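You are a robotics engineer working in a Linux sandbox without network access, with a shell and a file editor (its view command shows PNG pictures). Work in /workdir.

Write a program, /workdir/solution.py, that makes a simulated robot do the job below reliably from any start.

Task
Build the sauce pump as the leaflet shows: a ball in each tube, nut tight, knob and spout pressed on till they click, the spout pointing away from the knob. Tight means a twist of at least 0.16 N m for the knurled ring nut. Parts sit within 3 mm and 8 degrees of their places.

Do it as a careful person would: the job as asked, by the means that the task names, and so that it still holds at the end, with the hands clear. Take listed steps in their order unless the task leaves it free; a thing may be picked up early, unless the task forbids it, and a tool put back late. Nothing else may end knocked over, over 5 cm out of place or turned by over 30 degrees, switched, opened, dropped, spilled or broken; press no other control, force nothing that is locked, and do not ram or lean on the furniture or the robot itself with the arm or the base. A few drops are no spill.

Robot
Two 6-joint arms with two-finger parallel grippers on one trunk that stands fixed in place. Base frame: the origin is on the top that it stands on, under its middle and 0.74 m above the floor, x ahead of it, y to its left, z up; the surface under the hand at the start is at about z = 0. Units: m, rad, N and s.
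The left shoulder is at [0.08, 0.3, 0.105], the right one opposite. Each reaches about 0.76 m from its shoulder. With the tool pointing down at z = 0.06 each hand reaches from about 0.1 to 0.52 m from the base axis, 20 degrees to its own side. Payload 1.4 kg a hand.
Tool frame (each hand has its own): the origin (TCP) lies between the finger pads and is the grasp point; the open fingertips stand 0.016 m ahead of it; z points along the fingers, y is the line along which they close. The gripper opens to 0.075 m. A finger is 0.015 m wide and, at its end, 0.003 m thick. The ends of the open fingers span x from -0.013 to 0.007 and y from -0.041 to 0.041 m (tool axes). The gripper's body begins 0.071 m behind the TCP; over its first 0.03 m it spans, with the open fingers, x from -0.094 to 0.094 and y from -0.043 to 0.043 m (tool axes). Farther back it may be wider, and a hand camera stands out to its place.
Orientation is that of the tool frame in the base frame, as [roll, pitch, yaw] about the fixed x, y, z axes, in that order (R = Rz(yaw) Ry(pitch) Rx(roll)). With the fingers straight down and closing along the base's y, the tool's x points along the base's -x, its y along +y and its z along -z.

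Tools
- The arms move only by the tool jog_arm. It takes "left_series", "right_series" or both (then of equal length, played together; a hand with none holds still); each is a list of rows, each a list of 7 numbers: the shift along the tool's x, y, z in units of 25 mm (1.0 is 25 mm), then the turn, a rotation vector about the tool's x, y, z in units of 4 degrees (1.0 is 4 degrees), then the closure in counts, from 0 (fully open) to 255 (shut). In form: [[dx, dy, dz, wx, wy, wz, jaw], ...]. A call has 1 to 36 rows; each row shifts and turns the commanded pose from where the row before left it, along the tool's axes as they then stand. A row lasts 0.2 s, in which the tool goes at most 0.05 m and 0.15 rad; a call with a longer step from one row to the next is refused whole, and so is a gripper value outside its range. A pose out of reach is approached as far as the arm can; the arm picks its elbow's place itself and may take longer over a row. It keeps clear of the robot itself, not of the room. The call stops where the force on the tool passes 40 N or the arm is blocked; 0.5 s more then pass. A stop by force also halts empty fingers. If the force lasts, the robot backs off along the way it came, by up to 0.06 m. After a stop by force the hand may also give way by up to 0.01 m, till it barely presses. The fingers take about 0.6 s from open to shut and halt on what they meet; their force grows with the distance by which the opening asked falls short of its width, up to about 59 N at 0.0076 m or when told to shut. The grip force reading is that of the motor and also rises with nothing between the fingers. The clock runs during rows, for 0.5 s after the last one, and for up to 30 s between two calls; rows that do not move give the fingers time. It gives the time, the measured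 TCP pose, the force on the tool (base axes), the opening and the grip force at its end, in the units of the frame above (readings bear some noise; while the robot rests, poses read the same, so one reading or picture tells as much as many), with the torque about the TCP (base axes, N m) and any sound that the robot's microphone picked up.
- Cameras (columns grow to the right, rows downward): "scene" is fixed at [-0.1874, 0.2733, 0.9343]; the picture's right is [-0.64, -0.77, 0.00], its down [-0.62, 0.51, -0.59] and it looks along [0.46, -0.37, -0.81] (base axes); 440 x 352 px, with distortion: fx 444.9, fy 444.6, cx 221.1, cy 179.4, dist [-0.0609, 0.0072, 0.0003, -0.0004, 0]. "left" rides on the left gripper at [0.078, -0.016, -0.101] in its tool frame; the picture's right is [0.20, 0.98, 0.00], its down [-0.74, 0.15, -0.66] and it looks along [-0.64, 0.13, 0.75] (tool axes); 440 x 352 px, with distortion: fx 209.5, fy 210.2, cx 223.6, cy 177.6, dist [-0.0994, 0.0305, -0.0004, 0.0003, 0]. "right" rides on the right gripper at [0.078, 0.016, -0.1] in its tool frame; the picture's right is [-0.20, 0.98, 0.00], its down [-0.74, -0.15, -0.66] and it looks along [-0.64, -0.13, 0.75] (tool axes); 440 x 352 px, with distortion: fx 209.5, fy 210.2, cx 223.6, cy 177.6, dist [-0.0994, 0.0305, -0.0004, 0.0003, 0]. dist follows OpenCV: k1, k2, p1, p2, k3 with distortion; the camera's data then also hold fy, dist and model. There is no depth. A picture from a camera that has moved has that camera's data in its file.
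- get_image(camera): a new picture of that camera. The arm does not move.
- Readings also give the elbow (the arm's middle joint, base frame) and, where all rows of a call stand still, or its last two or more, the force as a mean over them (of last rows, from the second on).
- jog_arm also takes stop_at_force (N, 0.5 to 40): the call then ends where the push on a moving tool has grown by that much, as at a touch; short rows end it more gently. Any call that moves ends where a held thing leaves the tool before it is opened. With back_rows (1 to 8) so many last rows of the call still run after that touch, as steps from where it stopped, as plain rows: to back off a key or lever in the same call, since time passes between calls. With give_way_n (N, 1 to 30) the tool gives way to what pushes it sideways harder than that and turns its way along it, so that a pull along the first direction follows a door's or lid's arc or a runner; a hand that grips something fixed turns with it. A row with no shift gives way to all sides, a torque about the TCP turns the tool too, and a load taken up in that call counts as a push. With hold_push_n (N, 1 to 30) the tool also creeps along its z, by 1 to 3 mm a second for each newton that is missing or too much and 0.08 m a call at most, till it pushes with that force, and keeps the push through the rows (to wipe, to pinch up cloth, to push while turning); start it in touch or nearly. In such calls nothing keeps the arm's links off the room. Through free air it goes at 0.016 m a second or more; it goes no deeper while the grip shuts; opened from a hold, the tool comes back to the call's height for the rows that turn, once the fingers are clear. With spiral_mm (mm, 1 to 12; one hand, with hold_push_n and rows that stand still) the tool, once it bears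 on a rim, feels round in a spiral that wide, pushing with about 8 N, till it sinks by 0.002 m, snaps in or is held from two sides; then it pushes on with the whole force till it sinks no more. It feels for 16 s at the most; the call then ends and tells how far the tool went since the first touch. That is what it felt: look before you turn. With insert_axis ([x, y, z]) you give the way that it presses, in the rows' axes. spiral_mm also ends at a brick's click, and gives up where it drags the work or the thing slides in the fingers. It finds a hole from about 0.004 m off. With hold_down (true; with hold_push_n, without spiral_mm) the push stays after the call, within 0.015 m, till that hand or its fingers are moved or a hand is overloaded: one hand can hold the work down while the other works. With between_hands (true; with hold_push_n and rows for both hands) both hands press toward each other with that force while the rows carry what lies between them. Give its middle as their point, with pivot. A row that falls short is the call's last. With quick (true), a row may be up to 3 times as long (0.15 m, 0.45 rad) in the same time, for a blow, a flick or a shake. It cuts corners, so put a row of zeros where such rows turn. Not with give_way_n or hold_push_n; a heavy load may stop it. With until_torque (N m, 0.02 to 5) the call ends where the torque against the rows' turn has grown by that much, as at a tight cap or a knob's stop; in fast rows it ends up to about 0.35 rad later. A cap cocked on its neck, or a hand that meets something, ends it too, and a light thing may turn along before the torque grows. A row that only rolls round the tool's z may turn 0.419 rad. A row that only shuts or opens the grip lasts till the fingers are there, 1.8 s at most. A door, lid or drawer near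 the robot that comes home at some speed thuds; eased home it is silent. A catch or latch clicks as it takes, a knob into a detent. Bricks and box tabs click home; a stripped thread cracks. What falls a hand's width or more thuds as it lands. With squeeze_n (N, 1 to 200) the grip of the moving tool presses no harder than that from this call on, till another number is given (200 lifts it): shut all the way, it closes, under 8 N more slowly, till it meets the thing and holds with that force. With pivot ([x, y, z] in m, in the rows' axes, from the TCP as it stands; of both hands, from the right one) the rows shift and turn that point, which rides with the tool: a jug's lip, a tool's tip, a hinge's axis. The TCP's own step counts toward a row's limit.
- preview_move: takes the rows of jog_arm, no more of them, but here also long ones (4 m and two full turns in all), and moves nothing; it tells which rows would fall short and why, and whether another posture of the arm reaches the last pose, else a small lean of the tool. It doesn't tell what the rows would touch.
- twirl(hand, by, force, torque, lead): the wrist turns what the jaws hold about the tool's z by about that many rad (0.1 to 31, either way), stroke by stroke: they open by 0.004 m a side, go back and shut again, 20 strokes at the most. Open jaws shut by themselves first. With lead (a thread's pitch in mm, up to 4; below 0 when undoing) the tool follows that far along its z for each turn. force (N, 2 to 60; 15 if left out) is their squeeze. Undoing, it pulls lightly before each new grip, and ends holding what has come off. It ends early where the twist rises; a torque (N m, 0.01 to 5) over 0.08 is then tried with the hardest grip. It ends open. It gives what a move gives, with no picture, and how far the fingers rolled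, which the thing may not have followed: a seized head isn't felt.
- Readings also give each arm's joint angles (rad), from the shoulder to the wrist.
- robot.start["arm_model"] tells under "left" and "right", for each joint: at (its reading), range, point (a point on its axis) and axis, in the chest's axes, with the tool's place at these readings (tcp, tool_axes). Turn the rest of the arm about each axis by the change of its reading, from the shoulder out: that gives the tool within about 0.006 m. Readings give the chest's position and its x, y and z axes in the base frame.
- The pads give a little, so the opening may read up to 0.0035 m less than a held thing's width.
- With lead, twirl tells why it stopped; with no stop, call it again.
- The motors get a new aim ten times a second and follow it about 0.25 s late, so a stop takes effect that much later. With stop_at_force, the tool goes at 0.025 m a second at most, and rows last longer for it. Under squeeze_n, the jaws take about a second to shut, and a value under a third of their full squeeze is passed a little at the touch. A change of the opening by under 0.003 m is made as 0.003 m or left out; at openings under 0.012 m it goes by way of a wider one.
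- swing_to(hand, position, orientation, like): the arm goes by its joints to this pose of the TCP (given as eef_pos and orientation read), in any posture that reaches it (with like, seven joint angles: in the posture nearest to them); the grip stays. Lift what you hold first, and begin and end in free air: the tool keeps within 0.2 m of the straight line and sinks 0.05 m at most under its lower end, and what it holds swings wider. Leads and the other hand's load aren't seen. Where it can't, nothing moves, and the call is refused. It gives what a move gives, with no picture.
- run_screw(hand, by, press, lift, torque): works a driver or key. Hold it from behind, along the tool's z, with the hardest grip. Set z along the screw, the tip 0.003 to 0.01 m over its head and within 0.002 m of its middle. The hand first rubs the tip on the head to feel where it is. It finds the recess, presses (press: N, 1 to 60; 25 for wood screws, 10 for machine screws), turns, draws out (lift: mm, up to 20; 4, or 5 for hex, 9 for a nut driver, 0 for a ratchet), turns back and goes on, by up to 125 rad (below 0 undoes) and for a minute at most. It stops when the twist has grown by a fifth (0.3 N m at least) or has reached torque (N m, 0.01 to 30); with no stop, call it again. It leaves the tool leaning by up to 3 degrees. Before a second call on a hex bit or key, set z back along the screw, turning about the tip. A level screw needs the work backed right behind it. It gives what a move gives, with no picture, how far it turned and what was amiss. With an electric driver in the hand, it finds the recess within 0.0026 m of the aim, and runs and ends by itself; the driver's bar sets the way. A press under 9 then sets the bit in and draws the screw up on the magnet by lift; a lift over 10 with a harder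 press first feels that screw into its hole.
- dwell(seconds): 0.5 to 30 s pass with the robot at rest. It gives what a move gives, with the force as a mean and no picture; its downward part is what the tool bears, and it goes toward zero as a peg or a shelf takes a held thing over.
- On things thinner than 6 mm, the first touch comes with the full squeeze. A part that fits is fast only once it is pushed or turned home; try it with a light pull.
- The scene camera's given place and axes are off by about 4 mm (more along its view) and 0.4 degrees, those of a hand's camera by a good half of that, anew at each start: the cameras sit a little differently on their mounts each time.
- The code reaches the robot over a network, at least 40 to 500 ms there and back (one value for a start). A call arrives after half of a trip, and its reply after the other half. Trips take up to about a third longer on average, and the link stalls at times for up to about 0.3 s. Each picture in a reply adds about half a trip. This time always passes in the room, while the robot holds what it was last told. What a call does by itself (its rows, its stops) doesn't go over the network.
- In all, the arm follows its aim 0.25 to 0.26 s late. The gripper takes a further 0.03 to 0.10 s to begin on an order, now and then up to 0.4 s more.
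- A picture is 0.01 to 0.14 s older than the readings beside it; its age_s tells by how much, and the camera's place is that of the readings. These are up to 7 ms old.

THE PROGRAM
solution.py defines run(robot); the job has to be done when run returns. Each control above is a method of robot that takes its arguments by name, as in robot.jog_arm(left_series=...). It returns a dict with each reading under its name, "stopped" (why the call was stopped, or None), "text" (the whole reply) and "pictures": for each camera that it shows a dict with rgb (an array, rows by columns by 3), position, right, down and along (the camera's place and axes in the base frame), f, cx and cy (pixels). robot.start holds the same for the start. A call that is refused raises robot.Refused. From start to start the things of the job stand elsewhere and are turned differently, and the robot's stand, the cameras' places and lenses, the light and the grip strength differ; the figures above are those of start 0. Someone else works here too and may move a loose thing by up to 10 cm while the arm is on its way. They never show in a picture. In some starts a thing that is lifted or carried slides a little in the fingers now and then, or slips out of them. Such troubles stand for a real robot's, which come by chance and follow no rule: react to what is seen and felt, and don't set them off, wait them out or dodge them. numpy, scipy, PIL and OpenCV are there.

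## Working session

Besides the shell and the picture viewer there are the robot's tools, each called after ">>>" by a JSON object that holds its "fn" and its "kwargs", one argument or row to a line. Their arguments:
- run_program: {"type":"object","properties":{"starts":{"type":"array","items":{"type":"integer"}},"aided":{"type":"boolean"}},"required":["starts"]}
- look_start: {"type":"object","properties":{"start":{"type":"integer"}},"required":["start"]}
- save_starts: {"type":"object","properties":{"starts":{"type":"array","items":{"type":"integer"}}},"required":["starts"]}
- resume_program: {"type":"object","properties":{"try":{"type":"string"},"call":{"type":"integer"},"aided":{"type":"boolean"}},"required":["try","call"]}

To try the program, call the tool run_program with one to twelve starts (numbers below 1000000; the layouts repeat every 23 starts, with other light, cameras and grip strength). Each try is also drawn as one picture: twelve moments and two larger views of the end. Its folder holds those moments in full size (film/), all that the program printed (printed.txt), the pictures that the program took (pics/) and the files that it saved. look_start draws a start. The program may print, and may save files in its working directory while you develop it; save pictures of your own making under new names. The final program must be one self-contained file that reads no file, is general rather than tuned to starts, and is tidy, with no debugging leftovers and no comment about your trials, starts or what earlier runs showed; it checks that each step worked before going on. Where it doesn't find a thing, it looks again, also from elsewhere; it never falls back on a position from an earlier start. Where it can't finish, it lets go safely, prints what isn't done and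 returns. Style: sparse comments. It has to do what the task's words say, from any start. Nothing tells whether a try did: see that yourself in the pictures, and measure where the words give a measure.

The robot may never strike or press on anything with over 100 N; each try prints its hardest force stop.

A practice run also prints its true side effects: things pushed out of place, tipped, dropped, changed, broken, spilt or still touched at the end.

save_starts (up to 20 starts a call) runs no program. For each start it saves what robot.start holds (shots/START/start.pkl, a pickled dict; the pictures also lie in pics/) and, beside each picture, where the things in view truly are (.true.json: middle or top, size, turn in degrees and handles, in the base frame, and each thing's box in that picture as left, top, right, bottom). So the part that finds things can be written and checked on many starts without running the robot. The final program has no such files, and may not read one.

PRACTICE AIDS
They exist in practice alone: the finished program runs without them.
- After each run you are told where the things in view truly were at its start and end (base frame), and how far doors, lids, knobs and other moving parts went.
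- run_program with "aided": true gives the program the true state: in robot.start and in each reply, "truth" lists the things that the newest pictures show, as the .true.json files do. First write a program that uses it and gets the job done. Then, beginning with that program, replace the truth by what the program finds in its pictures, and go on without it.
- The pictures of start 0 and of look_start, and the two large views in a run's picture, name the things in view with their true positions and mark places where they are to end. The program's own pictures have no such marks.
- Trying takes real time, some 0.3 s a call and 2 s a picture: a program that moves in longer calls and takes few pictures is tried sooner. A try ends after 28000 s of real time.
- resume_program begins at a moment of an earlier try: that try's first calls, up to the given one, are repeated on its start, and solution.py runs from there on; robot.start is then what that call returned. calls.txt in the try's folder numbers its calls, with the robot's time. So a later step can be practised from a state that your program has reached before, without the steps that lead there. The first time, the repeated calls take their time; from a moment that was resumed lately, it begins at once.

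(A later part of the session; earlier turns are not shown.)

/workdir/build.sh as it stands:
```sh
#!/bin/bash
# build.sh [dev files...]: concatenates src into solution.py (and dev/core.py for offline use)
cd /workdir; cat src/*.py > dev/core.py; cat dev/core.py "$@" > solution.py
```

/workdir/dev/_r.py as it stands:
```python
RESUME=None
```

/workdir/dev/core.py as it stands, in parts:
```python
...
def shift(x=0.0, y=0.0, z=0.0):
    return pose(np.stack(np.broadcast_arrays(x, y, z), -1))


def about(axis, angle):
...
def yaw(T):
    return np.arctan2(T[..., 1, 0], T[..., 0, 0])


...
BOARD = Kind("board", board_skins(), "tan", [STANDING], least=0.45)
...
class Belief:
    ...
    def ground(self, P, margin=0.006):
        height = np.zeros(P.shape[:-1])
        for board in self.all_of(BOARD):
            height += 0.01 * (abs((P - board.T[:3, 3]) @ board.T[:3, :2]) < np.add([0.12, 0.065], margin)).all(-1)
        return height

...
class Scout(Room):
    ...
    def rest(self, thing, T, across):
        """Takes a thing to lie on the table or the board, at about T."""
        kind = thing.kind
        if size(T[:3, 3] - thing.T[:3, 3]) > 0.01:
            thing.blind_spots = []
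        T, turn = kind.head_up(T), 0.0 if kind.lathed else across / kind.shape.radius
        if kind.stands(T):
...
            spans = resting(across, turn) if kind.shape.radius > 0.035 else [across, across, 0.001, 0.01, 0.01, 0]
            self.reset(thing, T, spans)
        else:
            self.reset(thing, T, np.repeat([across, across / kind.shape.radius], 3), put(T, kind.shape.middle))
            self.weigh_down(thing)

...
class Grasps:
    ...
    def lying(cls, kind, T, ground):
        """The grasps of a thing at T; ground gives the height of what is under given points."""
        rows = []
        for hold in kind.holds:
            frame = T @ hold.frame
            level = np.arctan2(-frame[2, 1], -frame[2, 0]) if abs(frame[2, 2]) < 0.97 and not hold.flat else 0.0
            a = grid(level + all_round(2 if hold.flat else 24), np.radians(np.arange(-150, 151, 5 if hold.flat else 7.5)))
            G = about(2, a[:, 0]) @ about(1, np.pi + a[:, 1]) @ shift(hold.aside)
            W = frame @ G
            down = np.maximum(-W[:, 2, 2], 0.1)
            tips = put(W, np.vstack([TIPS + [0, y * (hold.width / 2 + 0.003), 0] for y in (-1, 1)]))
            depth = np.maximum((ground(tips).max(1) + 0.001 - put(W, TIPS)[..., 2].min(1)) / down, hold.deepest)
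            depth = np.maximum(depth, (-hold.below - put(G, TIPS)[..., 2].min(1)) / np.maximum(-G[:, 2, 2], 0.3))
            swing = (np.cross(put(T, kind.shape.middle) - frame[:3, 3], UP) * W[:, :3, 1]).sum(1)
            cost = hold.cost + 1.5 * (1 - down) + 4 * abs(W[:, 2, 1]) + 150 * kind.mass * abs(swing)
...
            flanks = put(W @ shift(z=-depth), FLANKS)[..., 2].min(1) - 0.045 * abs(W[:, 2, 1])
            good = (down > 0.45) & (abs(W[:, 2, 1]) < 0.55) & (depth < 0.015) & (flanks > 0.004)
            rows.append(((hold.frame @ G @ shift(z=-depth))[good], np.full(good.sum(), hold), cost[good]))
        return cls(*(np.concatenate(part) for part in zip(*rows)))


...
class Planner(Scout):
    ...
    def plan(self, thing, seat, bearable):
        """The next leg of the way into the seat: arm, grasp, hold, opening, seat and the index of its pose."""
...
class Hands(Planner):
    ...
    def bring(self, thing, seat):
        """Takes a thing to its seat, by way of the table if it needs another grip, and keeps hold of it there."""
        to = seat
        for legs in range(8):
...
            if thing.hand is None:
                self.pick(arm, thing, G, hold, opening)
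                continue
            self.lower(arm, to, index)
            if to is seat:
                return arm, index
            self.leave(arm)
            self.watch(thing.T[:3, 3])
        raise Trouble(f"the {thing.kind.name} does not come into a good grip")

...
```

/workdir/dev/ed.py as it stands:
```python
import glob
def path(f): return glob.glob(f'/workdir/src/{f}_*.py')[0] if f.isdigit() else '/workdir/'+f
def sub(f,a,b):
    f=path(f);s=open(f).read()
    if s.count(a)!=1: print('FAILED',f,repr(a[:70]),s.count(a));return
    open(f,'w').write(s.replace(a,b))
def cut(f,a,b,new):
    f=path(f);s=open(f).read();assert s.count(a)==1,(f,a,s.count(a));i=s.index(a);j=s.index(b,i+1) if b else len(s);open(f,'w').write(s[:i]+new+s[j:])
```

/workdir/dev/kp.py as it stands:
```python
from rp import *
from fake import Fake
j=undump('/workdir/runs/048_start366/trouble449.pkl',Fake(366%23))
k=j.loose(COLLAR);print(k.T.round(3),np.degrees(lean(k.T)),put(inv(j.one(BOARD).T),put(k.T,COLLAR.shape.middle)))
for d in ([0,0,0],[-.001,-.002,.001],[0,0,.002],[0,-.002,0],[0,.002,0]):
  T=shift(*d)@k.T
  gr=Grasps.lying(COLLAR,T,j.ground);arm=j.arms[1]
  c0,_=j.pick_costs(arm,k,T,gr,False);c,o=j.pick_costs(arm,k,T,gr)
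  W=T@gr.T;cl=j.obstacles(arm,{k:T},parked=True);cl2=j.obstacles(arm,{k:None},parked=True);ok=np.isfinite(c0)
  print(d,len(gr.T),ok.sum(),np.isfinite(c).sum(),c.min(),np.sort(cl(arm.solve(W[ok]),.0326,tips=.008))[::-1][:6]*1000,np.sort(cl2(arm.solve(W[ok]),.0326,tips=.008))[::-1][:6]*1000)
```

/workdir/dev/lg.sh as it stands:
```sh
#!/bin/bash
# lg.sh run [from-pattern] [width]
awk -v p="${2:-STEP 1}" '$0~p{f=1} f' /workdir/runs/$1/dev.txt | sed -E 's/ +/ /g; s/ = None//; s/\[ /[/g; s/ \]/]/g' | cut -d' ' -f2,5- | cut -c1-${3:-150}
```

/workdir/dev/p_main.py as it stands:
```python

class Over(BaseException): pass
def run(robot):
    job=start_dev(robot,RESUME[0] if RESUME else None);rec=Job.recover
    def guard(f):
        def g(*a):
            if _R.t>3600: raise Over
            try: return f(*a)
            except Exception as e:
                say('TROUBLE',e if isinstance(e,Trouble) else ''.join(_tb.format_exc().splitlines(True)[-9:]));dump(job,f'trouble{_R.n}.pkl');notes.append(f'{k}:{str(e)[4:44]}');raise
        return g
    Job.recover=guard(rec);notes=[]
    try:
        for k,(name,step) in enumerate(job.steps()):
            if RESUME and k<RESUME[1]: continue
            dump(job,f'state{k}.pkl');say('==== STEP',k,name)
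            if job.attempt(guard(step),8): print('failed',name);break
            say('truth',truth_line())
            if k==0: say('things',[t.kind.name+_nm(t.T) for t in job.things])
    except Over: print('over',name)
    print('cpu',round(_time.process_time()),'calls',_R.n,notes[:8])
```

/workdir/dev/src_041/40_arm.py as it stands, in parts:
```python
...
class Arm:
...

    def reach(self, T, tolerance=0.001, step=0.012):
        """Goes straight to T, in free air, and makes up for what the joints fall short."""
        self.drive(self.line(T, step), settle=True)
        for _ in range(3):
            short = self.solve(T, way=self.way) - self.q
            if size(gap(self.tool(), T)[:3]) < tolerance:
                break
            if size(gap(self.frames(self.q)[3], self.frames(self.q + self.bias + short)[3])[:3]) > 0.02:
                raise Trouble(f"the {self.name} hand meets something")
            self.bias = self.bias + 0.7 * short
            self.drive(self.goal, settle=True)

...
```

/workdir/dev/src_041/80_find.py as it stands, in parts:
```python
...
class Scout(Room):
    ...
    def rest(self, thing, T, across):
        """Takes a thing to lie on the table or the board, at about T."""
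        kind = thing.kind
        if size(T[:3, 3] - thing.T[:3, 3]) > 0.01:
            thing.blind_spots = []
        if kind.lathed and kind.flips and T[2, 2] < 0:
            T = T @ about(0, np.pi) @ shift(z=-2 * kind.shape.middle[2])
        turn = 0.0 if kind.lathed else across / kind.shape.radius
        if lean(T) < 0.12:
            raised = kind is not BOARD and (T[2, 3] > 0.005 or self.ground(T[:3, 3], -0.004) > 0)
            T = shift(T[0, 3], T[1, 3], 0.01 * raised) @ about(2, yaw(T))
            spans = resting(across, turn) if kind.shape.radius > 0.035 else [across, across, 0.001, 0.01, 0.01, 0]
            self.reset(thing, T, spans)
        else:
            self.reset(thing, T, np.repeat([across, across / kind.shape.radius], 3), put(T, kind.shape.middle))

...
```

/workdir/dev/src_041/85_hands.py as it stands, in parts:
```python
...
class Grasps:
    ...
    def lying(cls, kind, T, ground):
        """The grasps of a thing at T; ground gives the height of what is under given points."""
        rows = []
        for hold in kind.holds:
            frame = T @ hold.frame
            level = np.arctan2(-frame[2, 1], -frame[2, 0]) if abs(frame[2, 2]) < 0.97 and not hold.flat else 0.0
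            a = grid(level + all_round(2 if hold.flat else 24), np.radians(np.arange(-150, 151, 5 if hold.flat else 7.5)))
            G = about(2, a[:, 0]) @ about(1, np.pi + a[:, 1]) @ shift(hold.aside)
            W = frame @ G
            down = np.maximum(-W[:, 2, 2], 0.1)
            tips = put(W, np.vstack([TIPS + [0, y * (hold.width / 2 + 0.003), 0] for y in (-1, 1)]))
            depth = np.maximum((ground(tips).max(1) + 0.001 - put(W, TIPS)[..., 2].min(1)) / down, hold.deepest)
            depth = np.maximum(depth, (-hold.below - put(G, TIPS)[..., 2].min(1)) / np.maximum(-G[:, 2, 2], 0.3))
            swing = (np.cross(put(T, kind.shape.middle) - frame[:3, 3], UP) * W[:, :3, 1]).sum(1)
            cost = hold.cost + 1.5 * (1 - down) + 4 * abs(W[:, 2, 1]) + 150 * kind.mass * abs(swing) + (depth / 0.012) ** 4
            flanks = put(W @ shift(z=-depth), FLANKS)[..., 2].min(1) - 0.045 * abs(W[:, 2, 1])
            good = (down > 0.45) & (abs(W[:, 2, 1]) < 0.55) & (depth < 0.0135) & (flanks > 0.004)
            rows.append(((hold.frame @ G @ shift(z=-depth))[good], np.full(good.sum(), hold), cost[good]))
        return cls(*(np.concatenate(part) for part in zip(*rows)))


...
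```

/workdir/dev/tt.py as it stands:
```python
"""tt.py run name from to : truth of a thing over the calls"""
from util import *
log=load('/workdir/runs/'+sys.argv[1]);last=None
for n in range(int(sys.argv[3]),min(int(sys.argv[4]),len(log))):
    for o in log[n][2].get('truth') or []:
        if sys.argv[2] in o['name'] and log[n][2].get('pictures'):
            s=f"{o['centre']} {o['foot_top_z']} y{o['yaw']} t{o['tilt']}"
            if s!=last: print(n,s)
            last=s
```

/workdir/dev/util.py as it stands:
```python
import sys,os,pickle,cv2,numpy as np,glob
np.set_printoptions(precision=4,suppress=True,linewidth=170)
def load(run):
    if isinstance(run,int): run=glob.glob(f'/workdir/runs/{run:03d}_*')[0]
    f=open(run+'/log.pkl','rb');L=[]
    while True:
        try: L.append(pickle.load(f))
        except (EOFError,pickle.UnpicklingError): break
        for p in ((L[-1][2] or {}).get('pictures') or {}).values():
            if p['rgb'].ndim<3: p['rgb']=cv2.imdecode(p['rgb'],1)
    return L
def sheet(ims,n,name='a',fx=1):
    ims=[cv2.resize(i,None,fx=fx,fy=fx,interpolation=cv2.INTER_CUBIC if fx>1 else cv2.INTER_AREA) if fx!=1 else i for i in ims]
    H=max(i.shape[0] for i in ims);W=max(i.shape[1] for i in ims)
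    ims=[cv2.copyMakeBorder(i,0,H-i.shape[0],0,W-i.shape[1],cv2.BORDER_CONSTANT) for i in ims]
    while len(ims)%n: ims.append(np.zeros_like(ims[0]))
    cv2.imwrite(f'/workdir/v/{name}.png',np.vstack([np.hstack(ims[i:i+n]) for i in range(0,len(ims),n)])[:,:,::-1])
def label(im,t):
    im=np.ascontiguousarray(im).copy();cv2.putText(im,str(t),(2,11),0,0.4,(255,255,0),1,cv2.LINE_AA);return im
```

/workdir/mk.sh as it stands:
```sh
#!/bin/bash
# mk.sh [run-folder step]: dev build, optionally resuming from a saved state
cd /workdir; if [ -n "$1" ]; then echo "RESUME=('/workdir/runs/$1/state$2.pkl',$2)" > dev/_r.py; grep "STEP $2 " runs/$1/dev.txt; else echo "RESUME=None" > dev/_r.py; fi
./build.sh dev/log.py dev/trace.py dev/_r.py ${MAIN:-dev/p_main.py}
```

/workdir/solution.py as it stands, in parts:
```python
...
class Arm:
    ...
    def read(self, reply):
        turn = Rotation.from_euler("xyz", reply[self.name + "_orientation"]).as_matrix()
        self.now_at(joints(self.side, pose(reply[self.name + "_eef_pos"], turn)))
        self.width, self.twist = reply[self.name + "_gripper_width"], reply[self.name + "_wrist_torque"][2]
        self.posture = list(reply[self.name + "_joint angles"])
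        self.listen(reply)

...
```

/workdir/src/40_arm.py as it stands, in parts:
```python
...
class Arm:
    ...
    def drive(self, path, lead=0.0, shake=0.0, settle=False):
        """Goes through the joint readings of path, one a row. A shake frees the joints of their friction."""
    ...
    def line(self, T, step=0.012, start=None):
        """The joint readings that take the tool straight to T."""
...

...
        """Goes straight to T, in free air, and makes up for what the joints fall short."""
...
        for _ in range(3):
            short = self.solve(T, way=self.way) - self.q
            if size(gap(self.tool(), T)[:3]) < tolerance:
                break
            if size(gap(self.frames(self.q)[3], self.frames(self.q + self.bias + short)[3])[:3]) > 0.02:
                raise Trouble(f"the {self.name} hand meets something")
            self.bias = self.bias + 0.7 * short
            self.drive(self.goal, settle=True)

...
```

```bash
cd /workdir && cat > /tmp/e1.py <<'P'
from ed import *
sub('80','''            raised = kind is not BOARD and (T[2, 3] > 0.005 or self.ground(T[:3, 3], -0.004) > 0)
            T = shift(T[0, 3], T[1, 3], 0.01 * raised) @ about(2, yaw(T))
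''','''            ground = self.ground(T[:3, 3], 0.015 if T[2, 3] > 0.005 else -0.004) * (kind is not BOARD)
            T = shift(T[0, 3], T[1, 3], ground) @ about(2, yaw(T))
''')
sub('85','''        for legs in range(8):
            arm, G, hold, opening, to, index = self.plan(thing, seat, 6 + legs if thing.hand is None else 20)
''','''        to = seat
        for legs in range(8):
            bearable = 20 if thing.hand is not None and to is seat else 6 + legs
            arm, G, hold, opening, to, index = self.plan(thing, seat, bearable)
''')
sub('85','''            cost = hold.cost + 1.5 * (1 - down) + 4 * abs(W[:, 2, 1]) + 150 * kind.mass * abs(swing) + (depth / 0.012) ** 4
''','''            cost = hold.cost + 1.5 * (1 - down) + 4 * abs(W[:, 2, 1]) + 150 * kind.mass * abs(swing)
            cost += (depth / 0.012) ** 4 + 4000 * np.maximum(depth - 0.0135, 0)
''')
sub('85','(depth < 0.0135)','(depth < 0.015)')
sub('40','def reach(self, T, tolerance=0.001, step=0.012):','def reach(self, T, tolerance):')
sub('40','self.drive(self.line(T, step), settle=True)','self.drive(self.line(T, 0.006), settle=True)')
P
dev/py /tmp/e1.py; grep -n "\.reach(" src/*.py; ./mk.sh; dev/py kp.py
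```

```text
src/85_hands.py:376:            arm.reach(goal(), tolerance)
[[ 0.029 -0.793 -0.608  0.404]
 [ 0.997 -0.023  0.078 -0.457]
 [-0.075 -0.609  0.79   0.007]
 [ 0.     0.     0.     1.   ]] 37.820751306382085 [ 0.055 -0.076  0.012]
[0, 0, 0] 131 56 44 7.194711473503551 [3.624 3.615 3.614 3.603 3.601 3.597] [9.721 9.586 9.511 9.511 9.511 9.42 ]
[-0.001, -0.002, 0.001] 276 138 113 3.14277782945294 [3.657 3.64  3.634 3.628 3.626 3.625] [10.166 10.051  9.902  9.732  9.721  9.721]
[0, 0, 0.002] 373 181 151 2.8252290611684683 [3.656 3.639 3.633 3.632 3.631 3.631] [10.203 10.166 10.067 10.051  9.971  9.902]
[0, -0.002, 0] 137 56 45 7.237507031445627 [3.624 3.615 3.614 3.603 3.601 3.597] [9.721 9.586 9.511 9.511 9.511 9.467]
[0, 0.002, 0] 128 56 44 7.139718676531255 [3.624 3.615 3.614 3.603 3.601 3.597] [9.721 9.53  9.511 9.511 9.511 9.358]
```

```bash
cd /workdir && dev/lg.sh 048_start367 "STEP 4" 165 | awk '/STEP 5/{exit} 1' | grep -vE " (height|wiggle) |> sink" | head -70; dev/py tt.py 048_start367 spring 190 330;  dev/py tt.py 048_start367 body 190 330
```

```text
182 ==== STEP 4 spring
185 plan spring seat 6 = (right T[3. -3. 45.1]l158y-45 . 0.046 seat 3) T[3. -3. 45.1]l158y-45
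185 > pick right spring T[3. -3. 45.1]l158y-45 . 0.046
187 REFIT spring 0.19>0.36 [0. 1.3 0. 0.1 0.1 -0.]
187 look right spring = True leaf+90 boar+56 knob+50 coll+39 spou+45 P0
187 best_guess spring . spring (. 0.015) = (0.211 0.375 T[423.8 -340. 10.7]l0y-94 0.000)
187 reconsider spring = False
189 reach T[412.1 -338.6 75.6]l158y173 0.002 miss [0.1 -1.8 -0.] bias [1. 1. -6. 4. 3. 0.]
190 look right spring = True leaf+74 boar+57 knob+59 spou+44 spri+31/0.4mm P0
194 reach T[420.1 -339.6 55.3]l158y173 0.001 miss [-1.3 1. -0.3] bias [-3. -1. -4. 1. -1. -2.]
195 look right spring = True boar+52 knob+68 spou+41 spri+33/0.2mm P0
196 set_jaw 0 25 w 25.8
198 look right spring leaf+83 boar+56 knob+57 coll+68 spou+46 P0 held T[14.9 -0. 43.4]l158y-47
198 plan spring seat 20 = (right T[2. -2. 45.8]l158y-45 . 0.000 seat 3) T[2. -2. 45.8]l158y-45
198 > lower right seat 3
200 look right spring leaf+87 boar+57 croc+39 knob+52 plun+39 nut+48 P33 held T[14.9 -0. 43.4]l158y-47
202 reach T[269.8 -158.3 192.4]l158y-146 0.001 miss [0.6 0.6 0.7] bias [-2. -4. 3. 0. -0. -5.]
203 look right spring leaf+88 boar+59 croc+42 knob+48 plun+41 nut+45 P29 held T[14.9 -0. 43.4]l158y-47
216 sink right seat 3 0.018 0.003 = False
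218 look right spring leaf+93 boar+61 croc+38 knob+54 body+31 plun+42 nut+49 P34 held T[14.9 -0. 43.4]l158y-47
219 reach T[269.3 -157.3 192.4]l158y-146 0.001 miss [0.7 0.3 0.5] bias [-2. -4. 3. 0. -0. -5.]
220 look right spring leaf+91 boar+60 croc+36 knob+53 body+30 plun+37 nut+48 P32 held T[14.9 -0. 43.4]l158y-47
233 sink right seat 3 0.018 0.003 = False
235 look right spring leaf+89 boar+61 croc+42 knob+56 body+36 plun+43 nut+50 P38 held T[14.9 -0. 43.4]l158y-47
237 reach T[267. -158.6 192.3]l158y-145 0.001 miss [0.6 -0.7 0.6] bias [-8. -1. -0. -0. -3. -9.]
238 look right spring leaf+89 boar+62 croc+44 knob+55 body+35 plun+39 nut+47 P38 held T[14.9 -0. 43.4]l158y-47
251 sink right seat 3 0.018 0.003 = False
253 look right spring leaf+89 boar+62 croc+48 knob+54 body+36 plun+40 nut+50 P40 held T[14.9 -0. 43.4]l158y-47
254 reach T[270.7 -156.2 192.2]l158y-145 0.001 miss [-0.5 -0.3 0.7] bias [-8. -1. -0. -0. -3. -9.]
255 look right spring leaf+91 boar+61 croc+44 knob+54 body+37 plun+41 nut+50 P40 held T[14.9 -0. 43.4]l158y-47
268 sink right seat 3 0.018 0.003 = False
270 look right spring leaf+89 boar+61 croc+45 knob+52 body+41 plun+42 nut+51 P43 held T[14.9 -0. 43.4]l158y-47
274 reach T[270. -158.8 192.2]l158y-145 0.001 miss [0.4 -1.9 -0.4] bias [-4. -5. 5. -7. -2. -13.]
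275 look right spring leaf+89 boar+60 croc+47 knob+52 body+36 plun+39 nut+48 P40 held T[14.9 -0. 43.4]l158y-47
279 reach T[270. -158.9 192.2]l157y-145 0.001 miss [0.7 1.2 0.1] bias [-7. -8. 3. -4. -0. -10.]
280 look right spring leaf+88 boar+62 croc+47 knob+51 lid+31 body+33 plun+39 nut+54 P38 held T[14.9 -0. 43.4]l158y-47
293 sink right seat 3 0.018 0.003 = False
295 look right spring leaf+92 boar+62 croc+46 knob+53 body+38 plun+43 nut+47 P41 held T[14.9 -0. 43.4]l158y-47
296 reach T[267.8 -155.6 192.3]l158y-145 0.001 miss [-0.5 -0.4 0.6] bias [-7. -8. 3. -4. -0. -10.]
297 look right spring leaf+92 boar+61 croc+47 knob+51 lid+32 body+38 plun+42 nut+48 P41 held T[14.9 -0. 43.4]l158y-47
307 sink right seat 3 0.018 0.003 = True
316 sink right seat 3 0 0.006 = True
316 > release right 0.034
317 set_jaw 0.034 w 33.9
318 > peer -0.031
320 look right body = True leaf+86 boar+72 croc+55 knob+59 body+35/0.3mm P41
320 REFIT crock 0.41>0.54 [-1.8 -1.3 0. -0. 0. -0.1]
320 peer -0.031 = .
320 tube_holds spring -0.031 = True
320 truth crock [0.245, -0.175] [0.0, 0.11] y-146 t0 | body [0.244, -0.176] [0.008, 0.138] y-146 t0 | ball [0.269, -0.159] [0.021, 0.04] y102 t29 | ball [0.215, -0.1
190 [0.425, -0.339, 0.035] [0.01, 0.06] y-21.0 t0
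198 [0.421, -0.34, 0.063] [0.038, 0.088] y-20.0 t0
200 [0.272, -0.159, 0.176] [0.151, 0.201] y20.0 t0
203 [0.271, -0.16, 0.169] [0.144, 0.194] y20.0 t0
218 [0.27, -0.158, 0.171] [0.146, 0.197] y21.0 t1
220 [0.269, -0.158, 0.17] [0.144, 0.195] y22.0 t1
235 [0.269, -0.159, 0.171] [0.145, 0.197] y23.0 t4
238 [0.267, -0.159, 0.17] [0.144, 0.196] y23.0 t4
253 [0.267, -0.161, 0.172] [0.146, 0.199] y23.0 t5
255 [0.271, -0.157, 0.17] [0.144, 0.196] y24.0 t5
270 [0.272, -0.16, 0.173] [0.147, 0.2] y25.0 t7
275 [0.269, -0.158, 0.172] [0.145, 0.198] y25.0 t7
280 [0.27, -0.162, 0.171] [0.144, 0.197] y25.0 t7
295 [0.27, -0.16, 0.173] [0.147, 0.2] y26.0 t7
297 [0.268, -0.157, 0.17] [0.144, 0.197] y26.0 t7
320 [0.269, -0.159, 0.065] [0.04, 0.09] y36.0 t0
190 [0.247, -0.174, 0.073] [0.008, 0.138] y-147.0 t0
235 [0.246, -0.174, 0.073] [0.008, 0.138] y-146.0 t0
253 [0.247, -0.174, 0.073] [0.008, 0.138] y-146.0 t0
320 [0.244, -0.176, 0.073] [0.008, 0.138] y-146.0 t0
```

```bash
cd /workdir && rm -rf dev/src_049 && cp -r src dev/src_049 && ./mk.sh && python3 -c "import ast;ast.parse(open('/workdir/solution.py').read())"
```

```text
(no output)
```

>>> {"fn": "run_program", "kwargs": {
  "starts": [368,369,370,371,372,373,374,375,376,377,378,379],
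  "aided": true
}}

```text
start 368: the program ran to its end; ended at 1054 s after 564 calls; force stops 0; side effects: none; picture: runs/049_start368/film.png
truly, at the start (base frame, m): sauce crock middle [0.359, -0.099, 0.055], turned -75.0 degrees; pump body middle [0.179, 0.056, 0.065], turned 158.0 degrees; valve ball middle [0.424, -0.326, 0.017], turned -98.0 degrees; valve ball middle [0.368, -0.292, 0.017], turned -168.0 degrees; pump spring middle [0.335, -0.472, 0.013], turned -74.0 degrees; plunger middle [0.364, 0.116, 0.058], turned -99.0 degrees; pump lid middle [0.408, 0.304, 0.009], turned 178.0 degrees; portion collar middle [0.225, -0.038, 0.007], turned -4.0 degrees; portion collar middle [0.24, -0.237, 0.007], turned 46.0 degrees; knurled ring nut middle [0.282, 0.207, 0.012], turned 13.0 degrees; pump knob middle [0.524, -0.23, 0.016], turned -75.0 degrees; pump spout middle [0.367, -0.384, 0.015], turned 114.0 degrees; parts board middle [0.449, -0.4, 0.014], turned -80.0 degrees; leaflet middle [0.637, -0.023, 0.133], turned -75.0 degrees
truly, at the end (base frame, m): sauce crock middle [0.359, -0.099, 0.055], turned -75.0 degrees; pump body middle [0.358, -0.099, 0.073], turned 105.0 degrees; plunger middle [0.365, -0.129, 0.148], turned -122.0 degrees; pump lid middle [0.358, -0.1, 0.119], turned 104.0 degrees; portion collar middle [0.365, -0.129, 0.166], turned -37.0 degrees; portion collar middle [0.365, -0.129, 0.153], turned -20.0 degrees; knurled ring nut middle [0.366, -0.129, 0.134], turned -24.0 degrees; pump knob middle [0.365, -0.129, 0.209], turned -47.0 degrees; pump spout middle [0.348, -0.035, 0.159], turned 93.0 degrees; leaflet middle [0.637, -0.023, 0.133], turned -75.0 degrees; parts board middle [0.449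, -0.4, 0.014], turned -80.0 degrees
failed spout turned and clicked on
cpu 167 calls 564 ['1:body has moved', '6:lid has moved', '12:right arm finds no free way', '12:right arm finds no free way', '12:right arm finds no free way', '12:right arm finds no free way', '12:right arm finds no free way', '12:right arm finds no free way']

start 369: the program ran to its end; ended at 1813 s after 742 calls; force stops 0; side effects: none; picture: runs/049_start369/film.png
truly, at the start (base frame, m): sauce crock middle [0.19, -0.102, 0.055], turned 50.0 degrees; pump body middle [0.305, 0.081, 0.065], turned -131.0 degrees; valve ball middle [0.349, -0.37, 0.017], turned 20.0 degrees; pump spring middle [0.224, -0.308, 0.025], turned 148.0 degrees; plunger middle [0.311, -0.005, 0.058], turned -42.0 degrees; pump lid middle [0.276, 0.254, 0.009], turned -22.0 degrees; portion collar middle [0.557, -0.436, 0.007], turned 0.0 degrees; portion collar middle [0.478, -0.4, 0.007], turned -137.0 degrees; knurled ring nut middle [0.101, -0.012, 0.012], turned 134.0 degrees; pump knob middle [0.524, -0.301, 0.016], turned -75.0 degrees; pump spout middle [0.524, -0.566, 0.013], turned -133.0 degrees; parts board middle [0.364, -0.368, 0.014], turned -77.0 degrees
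truly, at the end (base frame, m): sauce crock middle [0.19, -0.102, 0.055], turned 50.0 degrees; pump lid middle [0.19, -0.1, 0.119], turned -132.0 degrees; portion collar middle [0.21, -0.079, 0.166], turned 85.0 degrees; portion collar middle [0.21, -0.079, 0.153], turned -67.0 degrees; knurled ring nut middle [0.21, -0.079, 0.134], turned -115.0 degrees; pump knob middle [0.21, -0.079, 0.209], turned -29.0 degrees; pump spout middle [0.145, -0.151, 0.158], turned -131.0 degrees; parts board middle [0.364, -0.368, 0.014], turned -77.0 degrees
cpu 183 calls 742 []

start 370: the program ran to its end; ended at 1949 s after 884 calls; force stops 0; side effects: none; picture: runs/049_start370/film.png
truly, at the start (base frame, m): sauce crock middle [0.491, 0.14, 0.055], turned -137.0 degrees; pump body middle [0.688, 0.406, 0.065], turned -103.0 degrees; valve ball middle [0.346, 0.283, 0.007], turned 72.0 degrees; pump spring middle [0.158, 0.259, 0.025], turned -152.0 degrees; plunger middle [0.639, 0.244, 0.058], turned 164.0 degrees; pump lid middle [0.824, 0.197, 0.009], turned 120.0 degrees; portion collar middle [0.325, -0.044, 0.007], turned -8.0 degrees; portion collar middle [0.375, 0.214, 0.007], turned 76.0 degrees; knurled ring nut middle [0.486, 0.305, 0.012], turned -125.0 degrees; pump knob middle [0.368, 0.011, 0.016], turned -135.0 degrees; pump spout middle [0.245, 0.311, 0.013], turned -150.0 degrees; parts board middle [0.217, 0.067, 0.014], turned -158.0 degrees; leaflet middle [0.543, -0.142, 0.133], turned -165.0 degrees
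truly, at the end (base frame, m): sauce crock middle [0.491, 0.14, 0.055], turned -137.0 degrees; pump lid middle [0.487, 0.14, 0.119], turned 43.0 degrees; portion collar middle [0.467, 0.12, 0.166], turned -111.0 degrees; portion collar middle [0.467, 0.12, 0.153], turned 89.0 degrees; knurled ring nut middle [0.467, 0.119, 0.134], turned -130.0 degrees; pump knob middle [0.466, 0.12, 0.209], turned -113.0 degrees; pump spout middle [0.538, 0.185, 0.158], turned 42.0 degrees; leaflet middle [0.543, -0.142, 0.133], turned -165.0 degrees; parts board middle [0.217, 0.067, 0.014], turned -158.0 degrees
cpu 157 calls 884 ['6:left arm does not reach']

start 371: the program ran to its end; ended at 1522 s after 734 calls; force stops 0; side effects: none; picture: runs/049_start371/film.png
truly, at the start (base frame, m): sauce crock middle [0.32, -0.086, 0.055], turned -69.0 degrees; pump body middle [0.187, 0.0, 0.065], turned -154.0 degrees; valve ball middle [0.382, -0.311, 0.017], turned -142.0 degrees; valve ball middle [0.288, -0.223, 0.007], turned 175.0 degrees; pump spring middle [0.51, -0.461, 0.025], turned -92.0 degrees; plunger middle [0.365, 0.1, 0.058], turned -94.0 degrees; pump lid middle [0.387, 0.268, 0.009], turned -149.0 degrees; portion collar middle [0.467, -0.436, 0.017], turned -119.0 degrees; portion collar middle [0.463, -0.201, 0.007], turned -155.0 degrees; knurled ring nut middle [0.238, 0.136, 0.012], turned 45.0 degrees; pump knob middle [0.527, -0.237, 0.016], turned -50.0 degrees; pump spout middle [0.296, -0.361, 0.025], turned 159.0 degrees; parts board middle [0.393, -0.361, 0.014], turned -78.0 degrees; leaflet middle [0.637, -0.023, 0.133], turned -75.0 degrees
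truly, at the end (base frame, m): sauce crock middle [0.32, -0.086, 0.055], turned -69.0 degrees; pump body middle [0.319, -0.087, 0.073], turned 111.0 degrees; plunger middle [0.331, -0.116, 0.148], turned -115.0 degrees; pump lid middle [0.321, -0.089, 0.119], turned 111.0 degrees; portion collar middle [0.331, -0.115, 0.166], turned 1.0 degrees; portion collar middle [0.331, -0.116, 0.153], turned -4.0 degrees; knurled ring nut middle [0.33, -0.116, 0.134], turned 9.0 degrees; pump knob middle [0.331, -0.116, 0.209], turned -10.0 degrees; pump spout middle [0.296, -0.026, 0.158], turned 111.0 degrees; parts board middle [0.393, -0.361, 0.014], turned -78.0 degrees
cpu 145 calls 734 ['9:collar has moved']

start 372: the program ran to its end; ended at 1298 s after 411 calls; force stops 0; side effects: none; picture: runs/049_start372/film.png
truly, at the start (base frame, m): sauce crock middle [0.338, -0.092, 0.055], turned -93.0 degrees; pump body middle [0.242, 0.153, 0.065], turned 47.0 degrees; pump spring middle [0.234, -0.198, 0.025], turned 24.0 degrees; plunger middle [0.372, 0.101, 0.058], turned -39.0 degrees; pump lid middle [0.367, 0.275, 0.009], turned 66.0 degrees; portion collar middle [0.212, -0.317, 0.007], turned -89.0 degrees; portion collar middle [0.333, -0.257, 0.007], turned -65.0 degrees; knurled ring nut middle [0.285, 0.037, 0.012], turned 42.0 degrees; pump knob middle [0.494, -0.201, 0.016], turned -84.0 degrees; pump spout middle [0.486, -0.353, 0.015], turned -172.0 degrees; parts board middle [0.435, -0.395, 0.014], turned -84.0 degrees; leaflet middle [0.639, -0.025, 0.133], turned -74.0 degrees
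truly, at the end (base frame, m): sauce crock middle [0.338, -0.092, 0.055], turned -93.0 degrees; pump body middle [0.339, -0.092, 0.073], turned 87.0 degrees; plunger middle [0.359, -0.106, 0.083], turned -80.0 degrees; pump lid middle [0.367, 0.275, 0.009], turned 66.0 degrees; portion collar middle [0.212, -0.317, 0.007], turned -89.0 degrees; portion collar middle [0.333, -0.257, 0.007], turned -65.0 degrees; knurled ring nut middle [0.285, 0.037, 0.012], turned 42.0 degrees; pump knob middle [0.494, -0.201, 0.016], turned -84.0 degrees; pump spout middle [0.486, -0.353, 0.015], turned -172.0 degrees; parts board middle [0.435, -0.395, 0.014], turned -84.0 degrees
failed plunger
cpu 330 calls 411 ['5:plunger is not in its place', '5:plunger is not to be found', '5:plunger is not to be found', '5:plunger is not to be found', '5:plunger is not to be found', '5:plunger is not to be found', '5:plunger is not to be found', '5:plunger is not to be found']

start 373: the program ran to its end; ended at 1655 s after 736 calls; force stops 0; side effects: pump spout is still touched; picture: runs/049_start373/film.png
truly, at the start (base frame, m): sauce crock middle [0.354, -0.182, 0.055], turned -60.0 degrees; pump body middle [0.248, -0.062, 0.065], turned 158.0 degrees; valve ball middle [0.591, -0.389, 0.007], turned 95.0 degrees; valve ball middle [0.325, -0.5, 0.007], turned 72.0 degrees; pump spring middle [0.187, -0.192, 0.025], turned -61.0 degrees; plunger middle [0.321, 0.018, 0.058], turned -72.0 degrees; pump lid middle [0.413, 0.22, 0.009], turned -171.0 degrees; portion collar middle [0.584, -0.51, 0.007], turned 66.0 degrees; portion collar middle [0.292, -0.325, 0.007], turned 13.0 degrees; knurled ring nut middle [0.247, 0.181, 0.012], turned -52.0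 degrees; pump knob middle [0.528, -0.307, 0.016], turned -62.0 degrees; pump spout middle [0.402, -0.625, 0.013], turned -87.0 degrees; parts board middle [0.435, -0.455, 0.014], turned -85.0 degrees
truly, at the end (base frame, m): sauce crock middle [0.217, 0.072, 0.05], turned 55.0 degrees; pump body middle [0.202, 0.084, 0.049], turned -126.0 degrees; valve ball middle [-0.045, 0.227, 0.007], turned 89.0 degrees; plunger middle [0.155, 0.157, 0.048], turned 50.0 degrees; pump lid middle [0.166, 0.111, 0.051], turned -126.0 degrees; portion collar middle [0.143, 0.166, 0.047], turned 54.0 degrees; portion collar middle [0.154, 0.157, 0.047], turned -128.0 degrees; knurled ring nut middle [0.171, 0.145, 0.049], turned 54.0 degrees; pump knob middle [0.105, 0.193, 0.046], turned -124.0 degrees; pump spout middle [0.247, 0.408, 0.25], turned 108.0 degrees
failed spout turned and clicked on
cpu 321 calls 736 ['12:right hand meets something', '12:crock has moved', '12:crock is not to be found', '12:crock has moved', '12:crock is not to be found', '12:crock is not to be found', '12:crock is not to be found', '12:crock is not to be found']

start 374: the program ran to its end; ended at 1378 s after 709 calls; force stops 0; side effects: none; picture: runs/049_start374/film.png
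truly, at the start (base frame, m): sauce crock middle [0.141, -0.14, 0.055], turned -28.0 degrees; pump body middle [0.213, -0.024, 0.065], turned -10.0 degrees; pump spring middle [0.537, -0.35, 0.025], turned 178.0 degrees; pump lid middle [0.405, 0.231, 0.009], turned -61.0 degrees; portion collar middle [0.214, -0.526, 0.007], turned -28.0 degrees; portion collar middle [0.373, -0.289, 0.007], turned -7.0 degrees; knurled ring nut middle [0.142, 0.075, 0.012], turned -138.0 degrees; pump knob middle [0.334, -0.183, 0.016], turned 39.0 degrees; pump spout middle [0.353, -0.448, 0.016], turned -64.0 degrees; parts board middle [0.458, -0.448, 0.014], turned -67.0 degrees; leaflet middle [0.627, -0.126, 0.133], turned -74.0 degrees
truly, at the end (base frame, m): sauce crock middle [0.142, -0.14, 0.055], turned -28.0 degrees; pump body middle [0.144, -0.14, 0.073], turned -28.0 degrees; plunger middle [0.116, -0.125, 0.148], turned -86.0 degrees; pump lid middle [0.143, -0.14, 0.119], turned -29.0 degrees; portion collar middle [0.116, -0.125, 0.166], turned 108.0 degrees; portion collar middle [0.116, -0.126, 0.153], turned 75.0 degrees; knurled ring nut middle [0.116, -0.126, 0.134], turned 171.0 degrees; pump knob middle [0.116, -0.125, 0.209], turned 75.0 degrees; pump spout middle [0.202, -0.171, 0.158], turned -28.0 degrees; parts board middle [0.458, -0.448, 0.014], turned -67.0 degrees
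cpu 151 calls 707 []

start 375: the program ran to its end; ended at 1347 s after 623 calls; force stops 0; side effects: none; picture: runs/049_start375/film.png
truly, at the start (base frame, m): sauce crock middle [0.305, -0.122, 0.055], turned -137.0 degrees; pump body middle [0.187, 0.049, 0.065], turned -167.0 degrees; valve ball middle [0.418, -0.252, 0.007], turned -105.0 degrees; pump spring middle [0.357, -0.5, 0.035], turned 177.0 degrees; plunger middle [0.276, 0.119, 0.058], turned -106.0 degrees; pump lid middle [0.405, 0.232, 0.009], turned -70.0 degrees; portion collar middle [0.168, -0.147, 0.007], turned -99.0 degrees; portion collar middle [0.406, -0.475, 0.012], turned 43.0 degrees; knurled ring nut middle [0.135, 0.129, 0.012], turned 134.0 degrees; pump knob middle [0.46, -0.177, 0.016], turned -92.0 degrees; pump spout middle [0.231, -0.324, 0.013], turned -16.0 degrees; parts board middle [0.342, -0.378, 0.014], turned -98.0 degrees; leaflet middle [0.637, -0.023, 0.133], turned -75.0 degrees
truly, at the end (base frame, m): sauce crock middle [0.305, -0.122, 0.055], turned -137.0 degrees; pump body middle [0.304, -0.123, 0.073], turned -139.0 degrees; plunger middle [0.327, -0.102, 0.148], turned -137.0 degrees; pump lid middle [0.305, -0.121, 0.119], turned -137.0 degrees; portion collar middle [0.327, -0.102, 0.153], turned -56.0 degrees; portion collar middle [0.327, -0.102, 0.166], turned 70.0 degrees; knurled ring nut middle [0.327, -0.102, 0.134], turned 89.0 degrees; pump knob middle [0.327, -0.102, 0.209], turned -89.0 degrees; pump spout middle [0.254, -0.166, 0.158], turned -138.0 degrees; parts board middle [0.344, -0.378, 0.014], turned -97.0 degrees
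cpu 166 calls 623 []

start 376: the program ran to its end; ended at 1259 s after 661 calls; force stops 0; side effects: none; picture: runs/049_start376/film.png
truly, at the start (base frame, m): sauce crock middle [0.359, -0.099, 0.055], turned -75.0 degrees; pump body middle [0.098, 0.045, 0.065], turned 148.0 degrees; valve ball middle [0.37, -0.479, 0.007], turned 117.0 degrees; pump spring middle [0.31, -0.323, 0.035], turned -93.0 degrees; plunger middle [0.323, 0.118, 0.058], turned -52.0 degrees; pump lid middle [0.354, 0.324, 0.009], turned 27.0 degrees; portion collar middle [0.349, -0.393, 0.017], turned -78.0 degrees; portion collar middle [0.524, -0.355, 0.007], turned 9.0 degrees; knurled ring nut middle [0.298, 0.04, 0.012], turned -151.0 degrees; pump knob middle [0.481, -0.192, 0.016], turned -50.0 degrees; pump spout middle [0.249, -0.309, 0.018], turned -120.0 degrees; parts board middle [0.322, -0.319, 0.014], turned -53.0 degrees; leaflet middle [0.637, -0.023, 0.133], turned -75.0 degrees
truly, at the end (base frame, m): sauce crock middle [0.359, -0.099, 0.055], turned -75.0 degrees; plunger middle [0.366, -0.131, 0.148], turned -69.0 degrees; pump lid middle [0.359, -0.102, 0.119], turned 104.0 degrees; portion collar middle [0.367, -0.13, 0.153], turned -77.0 degrees; portion collar middle [0.367, -0.131, 0.166], turned 44.0 degrees; knurled ring nut middle [0.366, -0.13, 0.134], turned -154.0 degrees; pump knob middle [0.366, -0.131, 0.209], turned -72.0 degrees; pump spout middle [0.341, -0.037, 0.158], turned 105.0 degrees; parts board middle [0.322, -0.317, 0.014], turned -54.0 degrees
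cpu 175 calls 661 ['4:spring has moved']

start 377: the program ran to its end; ended at 1352 s after 660 calls; force stops 0; side effects: none; picture: runs/049_start377/film.png
truly, at the start (base frame, m): sauce crock middle [0.23, -0.119, 0.055], turned 179.0 degrees; pump body middle [0.212, 0.102, 0.065], turned -42.0 degrees; valve ball middle [0.331, -0.209, 0.007], turned 50.0 degrees; valve ball middle [0.401, -0.096, 0.007], turned -127.0 degrees; pump spring middle [0.528, -0.407, 0.035], turned 147.0 degrees; plunger middle [0.324, 0.109, 0.058], turned -70.0 degrees; pump lid middle [0.357, 0.253, 0.009], turned -158.0 degrees; portion collar middle [0.382, -0.165, 0.007], turned 112.0 degrees; portion collar middle [0.289, -0.476, 0.007], turned 70.0 degrees; knurled ring nut middle [0.149, 0.007, 0.012], turned -75.0 degrees; pump knob middle [0.498, -0.201, 0.016], turned -57.0 degrees; pump spout middle [0.454, -0.305, 0.03], turned -15.0 degrees; parts board middle [0.437, -0.359, 0.014], turned -68.0 degrees; leaflet middle [0.637, -0.023, 0.133], turned -75.0 degrees
truly, at the end (base frame, m): sauce crock middle [0.229, -0.12, 0.055], turned 176.0 degrees; plunger middle [0.201, -0.117, 0.148], turned -65.0 degrees; pump lid middle [0.23, -0.12, 0.119], turned -4.0 degrees; portion collar middle [0.2, -0.117, 0.153], turned 110.0 degrees; portion collar middle [0.2, -0.117, 0.166], turned 158.0 degrees; knurled ring nut middle [0.2, -0.117, 0.134], turned 155.0 degrees; pump knob middle [0.201, -0.117, 0.209], turned -14.0 degrees; pump spout middle [0.297, -0.127, 0.158], turned -6.0 degrees; parts board middle [0.437, -0.359, 0.014], turned -68.0 degrees
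cpu 175 calls 660 ['6:lid has moved']

start 378: the program ran to its end; ended at 1206 s after 617 calls; force stops 0; side effects: none; picture: runs/049_start378/film.png
truly, at the start (base frame, m): sauce crock middle [0.358, -0.096, 0.055], turned -60.0 degrees; pump body middle [0.175, 0.101, 0.065], turned -126.0 degrees; valve ball middle [0.369, -0.492, 0.007], turned 60.0 degrees; pump spring middle [0.179, -0.043, 0.025], turned 122.0 degrees; plunger middle [0.366, 0.131, 0.058], turned -51.0 degrees; pump lid middle [0.305, 0.263, 0.009], turned -139.0 degrees; portion collar middle [0.352, -0.366, 0.013], turned -157.0 degrees; portion collar middle [0.222, -0.254, 0.007], turned 101.0 degrees; knurled ring nut middle [0.184, -0.143, 0.012], turned 126.0 degrees; pump knob middle [0.484, -0.195, 0.016], turned -49.0 degrees; pump spout middle [0.385, -0.404, 0.025], turned -166.0 degrees; parts board middle [0.429, -0.355, 0.014], turned -75.0 degrees; leaflet middle [0.637, -0.023, 0.133], turned -75.0 degrees
truly, at the end (base frame, m): sauce crock middle [0.359, -0.096, 0.055], turned -61.0 degrees; plunger middle [0.373, -0.121, 0.148], turned -75.0 degrees; pump lid middle [0.358, -0.097, 0.119], turned 119.0 degrees; portion collar middle [0.373, -0.121, 0.166], turned -51.0 degrees; portion collar middle [0.374, -0.121, 0.153], turned 35.0 degrees; knurled ring nut middle [0.374, -0.121, 0.134], turned 170.0 degrees; pump knob middle [0.373, -0.121, 0.209], turned -46.0 degrees; pump spout middle [0.325, -0.037, 0.158], turned 119.0 degrees; parts board middle [0.429, -0.355, 0.014], turned -75.0 degrees
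cpu 137 calls 617 []

start 379: the program ran to its end; ended at 1363 s after 683 calls; force stops 0; side effects: none; picture: runs/049_start379/film.png
truly, at the start (base frame, m): sauce crock middle [0.306, -0.118, 0.055], turned 134.0 degrees; pump body middle [0.135, -0.007, 0.065], turned -31.0 degrees; valve ball middle [0.199, -0.123, 0.007], turned 164.0 degrees; valve ball middle [0.454, -0.286, 0.017], turned -130.0 degrees; pump spring middle [0.372, -0.503, 0.025], turned -125.0 degrees; plunger middle [0.295, 0.098, 0.058], turned -52.0 degrees; pump lid middle [0.297, 0.295, 0.009], turned -152.0 degrees; portion collar middle [0.595, -0.306, 0.007], turned 127.0 degrees; knurled ring nut middle [0.204, 0.098, 0.012], turned 25.0 degrees; pump knob middle [0.294, -0.281, 0.016], turned 62.0 degrees; pump spout middle [0.213, -0.366, 0.013], turned -177.0 degrees; parts board middle [0.492, -0.383, 0.014], turned -57.0 degrees; leaflet middle [0.637, -0.03, 0.133], turned -73.0 degrees
truly, at the end (base frame, m): sauce crock middle [0.306, -0.118, 0.055], turned 134.0 degrees; pump body middle [0.306, -0.119, 0.073], turned -49.0 degrees; plunger middle [0.285, -0.096, 0.148], turned -54.0 degrees; pump lid middle [0.306, -0.119, 0.119], turned -49.0 degrees; portion collar middle [0.286, -0.096, 0.153], turned 166.0 degrees; portion collar middle [0.285, -0.096, 0.166], turned -5.0 degrees; knurled ring nut middle [0.286, -0.096, 0.134], turned -10.0 degrees; pump knob middle [0.285, -0.096, 0.209], turned 116.0 degrees; pump spout middle [0.35, -0.169, 0.158], turned -49.0 degrees; parts board middle [0.49, -0.391, 0.014], turned -55.0 degrees
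cpu 153 calls 683 ['3:fingers missed the ball']
```

```bash
cd /workdir; dev/lg.sh 049_start373 "STEP 12" 185 | head -60
```

```text
501 ==== STEP 12 spout turned and clicked on
503 plan spout seat 6 = (right T[-1. 6. 24.2]l128y-80 . 0.050 seat 6) T[-1. 6. 24.2]l128y-80
503 > pick right spout T[-1. 6. 24.2]l128y-80 . 0.050
505 look right spout = True boar+52 spou+43/1.1mm P0
505 reconsider spout = False
507 reach T[393.6 -599.4 42.7]l136y-179 0.002 miss [-0.3 0.9 -0.2] bias [2. -3. -0. -6. 4. 3.]
508 look right spout = True spou+49/1.1mm P0
510 reach T[408.7 -599. 26.9]l136y-179 0.001 miss [-0.7 0.4 -0.3] bias [1. -0. -0. -2. 0. -0.]
511 REFIT spout 0.11>0.41 [-3.4 -3.2 -0.9 -5.6 -8.3 -2.6]
511 look right spout = True boar+48 spou-11/0.1mm P0
515 reach T[405.2 -601. 22.4]l127y-174 0.001 miss [-1.6 1.3 -4.] bias [-2. 8. 5. 26. 11. -7.]
516 REFIT spout 0.37>0.57 [-1.2 -0. 0.1 -5.6 -1.6 -1.1]
516 look right spout = True boar+59 spou+37/0.4mm P0
517 !! reach the right hand meets something
517 TROUBLE the right hand meets something
518 plan spout seat 6 = (right T[0.5 11.2 19.]l90y-93 . 0.050 spare 115) T[0.5 11.2 19.]l90y-93
518 > pick right spout T[0.5 11.2 19.]l90y-93 . 0.050
520 look right spout = True boar+57 spou+35/0.8mm P0
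520 reconsider spout = False
522 reach T[401. -601.8 49.]l163y-180 0.002 miss [-0.7 0.9 1.5] bias [-1. -2. 0. -1. -1. -2.]
523 REFIT spout 0.41>0.53 [0.9 0.1 2.4 -0.2 -0.1 -0.3]
523 look right spout = True boar+49 spou+41/0.4mm P0
524 reach T[401.8 -601.5 51.2]l163y-180 0.002 miss [0.3 0.3 1.7] bias [-1. -2. 0. -1. -1. -2.]
525 look right spout = True boar+55 spou+49/0.4mm P0
526 reach T[408.2 -601.4 30.2]l163y-180 0.001 miss [-0.4 0.4 -0.4] bias [-1. -2. 0. -1. -1. -2.]
527 look right spout = True boar+55 spou+58/0.2mm P0
528 set_jaw 0 200 w 28.7
530 look right spout = True boar+55 spou+55/0.4mm P0 held T[-17.9 -0.1 11.6]l91y-90
530 plan spout seat 7 = (right T[0.4 11.1 18.2]l91y-77 . 0.000 spare 127) T[0.4 11.1 18.2]l91y-77
530 > lower right spare 127
532 look right spout = True croc+57 spou+59/0.3mm P57 held T[-17.8 -0. 11.3]l91y-90
533 reach T[234.5 24.4 55.]l164y-173 0.002 miss [0.1 0.6 1.5] bias [-0. -1. 0. -0. -0. -1.]
534 look right spout = True croc+63 spou+59/0.2mm P63 held T[-17.8 0. 11.2]l91y-90
535 reach T[234.7 24.5 33.9]l164y-173 0.002 miss [0.7 0. 1.5] bias [-0. -1. 0. -0. -0. -1.]
536 look right spout = True croc+69 spou+71/0.1mm P69 held T[-17.8 -0. 11.1]l91y-90
536 > sink right spare 127 0 0.003
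536 height right spare 127 = 0.004
537 height right spare 127 = 0.002
537 sink right spare 127 0 0.003 = True
537 > sink right spare 127 0 0.006
537 height right spare 127 = 0.002
538 height right spare 127 = 0.001
538 sink right spare 127 0 0.006 = True
538 > release right 0.034
539 set_jaw 0.034 w 33.6
541 set_jaw 0.050 w 49.6
543 look right spout = True croc+47 spou+48/2.7mm P47
543 plan spout seat 8 = (left T[0.1 2.4 15.6]l105y88 . 0.050 seat 5) T[0.1 2.4 15.6]l105y88
543 > pick left spout T[0.1 2.4 15.6]l105y88 . 0.050
547 REFIT spout 0.23>0.44 [-2.2 -3.2 -2.4 -0.7 1.2 0.2]
547 look left spout = True croc+60 P60
547 reconsider spout = False
548 reach T[225.3 19.1 39.3]l150y8 0.002 miss [0.7 -0.1 0.8] bias [0. 0. 0. 0. 0. 0.]
549 look left spout = True spou+49/0.4mm P0
551 reach T[236.5 20.3 20.2]l150y8 0.001 miss [-0.3 0.8 -0.5] bias [1. 1. -4. 0. 2. 3.]
552 look left spout = True spou+49/0.9mm P0
553 set_jaw 0 200 w 28.7
555 look left spout = True croc+62 spou+44/0.4mm P62 held T[13.7 0.1 5.9]l104y90
555 plan spout seat 20 = (left T[0.1 2.3 14.8]l104y90 . 0.000 seat 5) T[0.1 2.3 14.8]l104y90
555 > lower left seat 5
```

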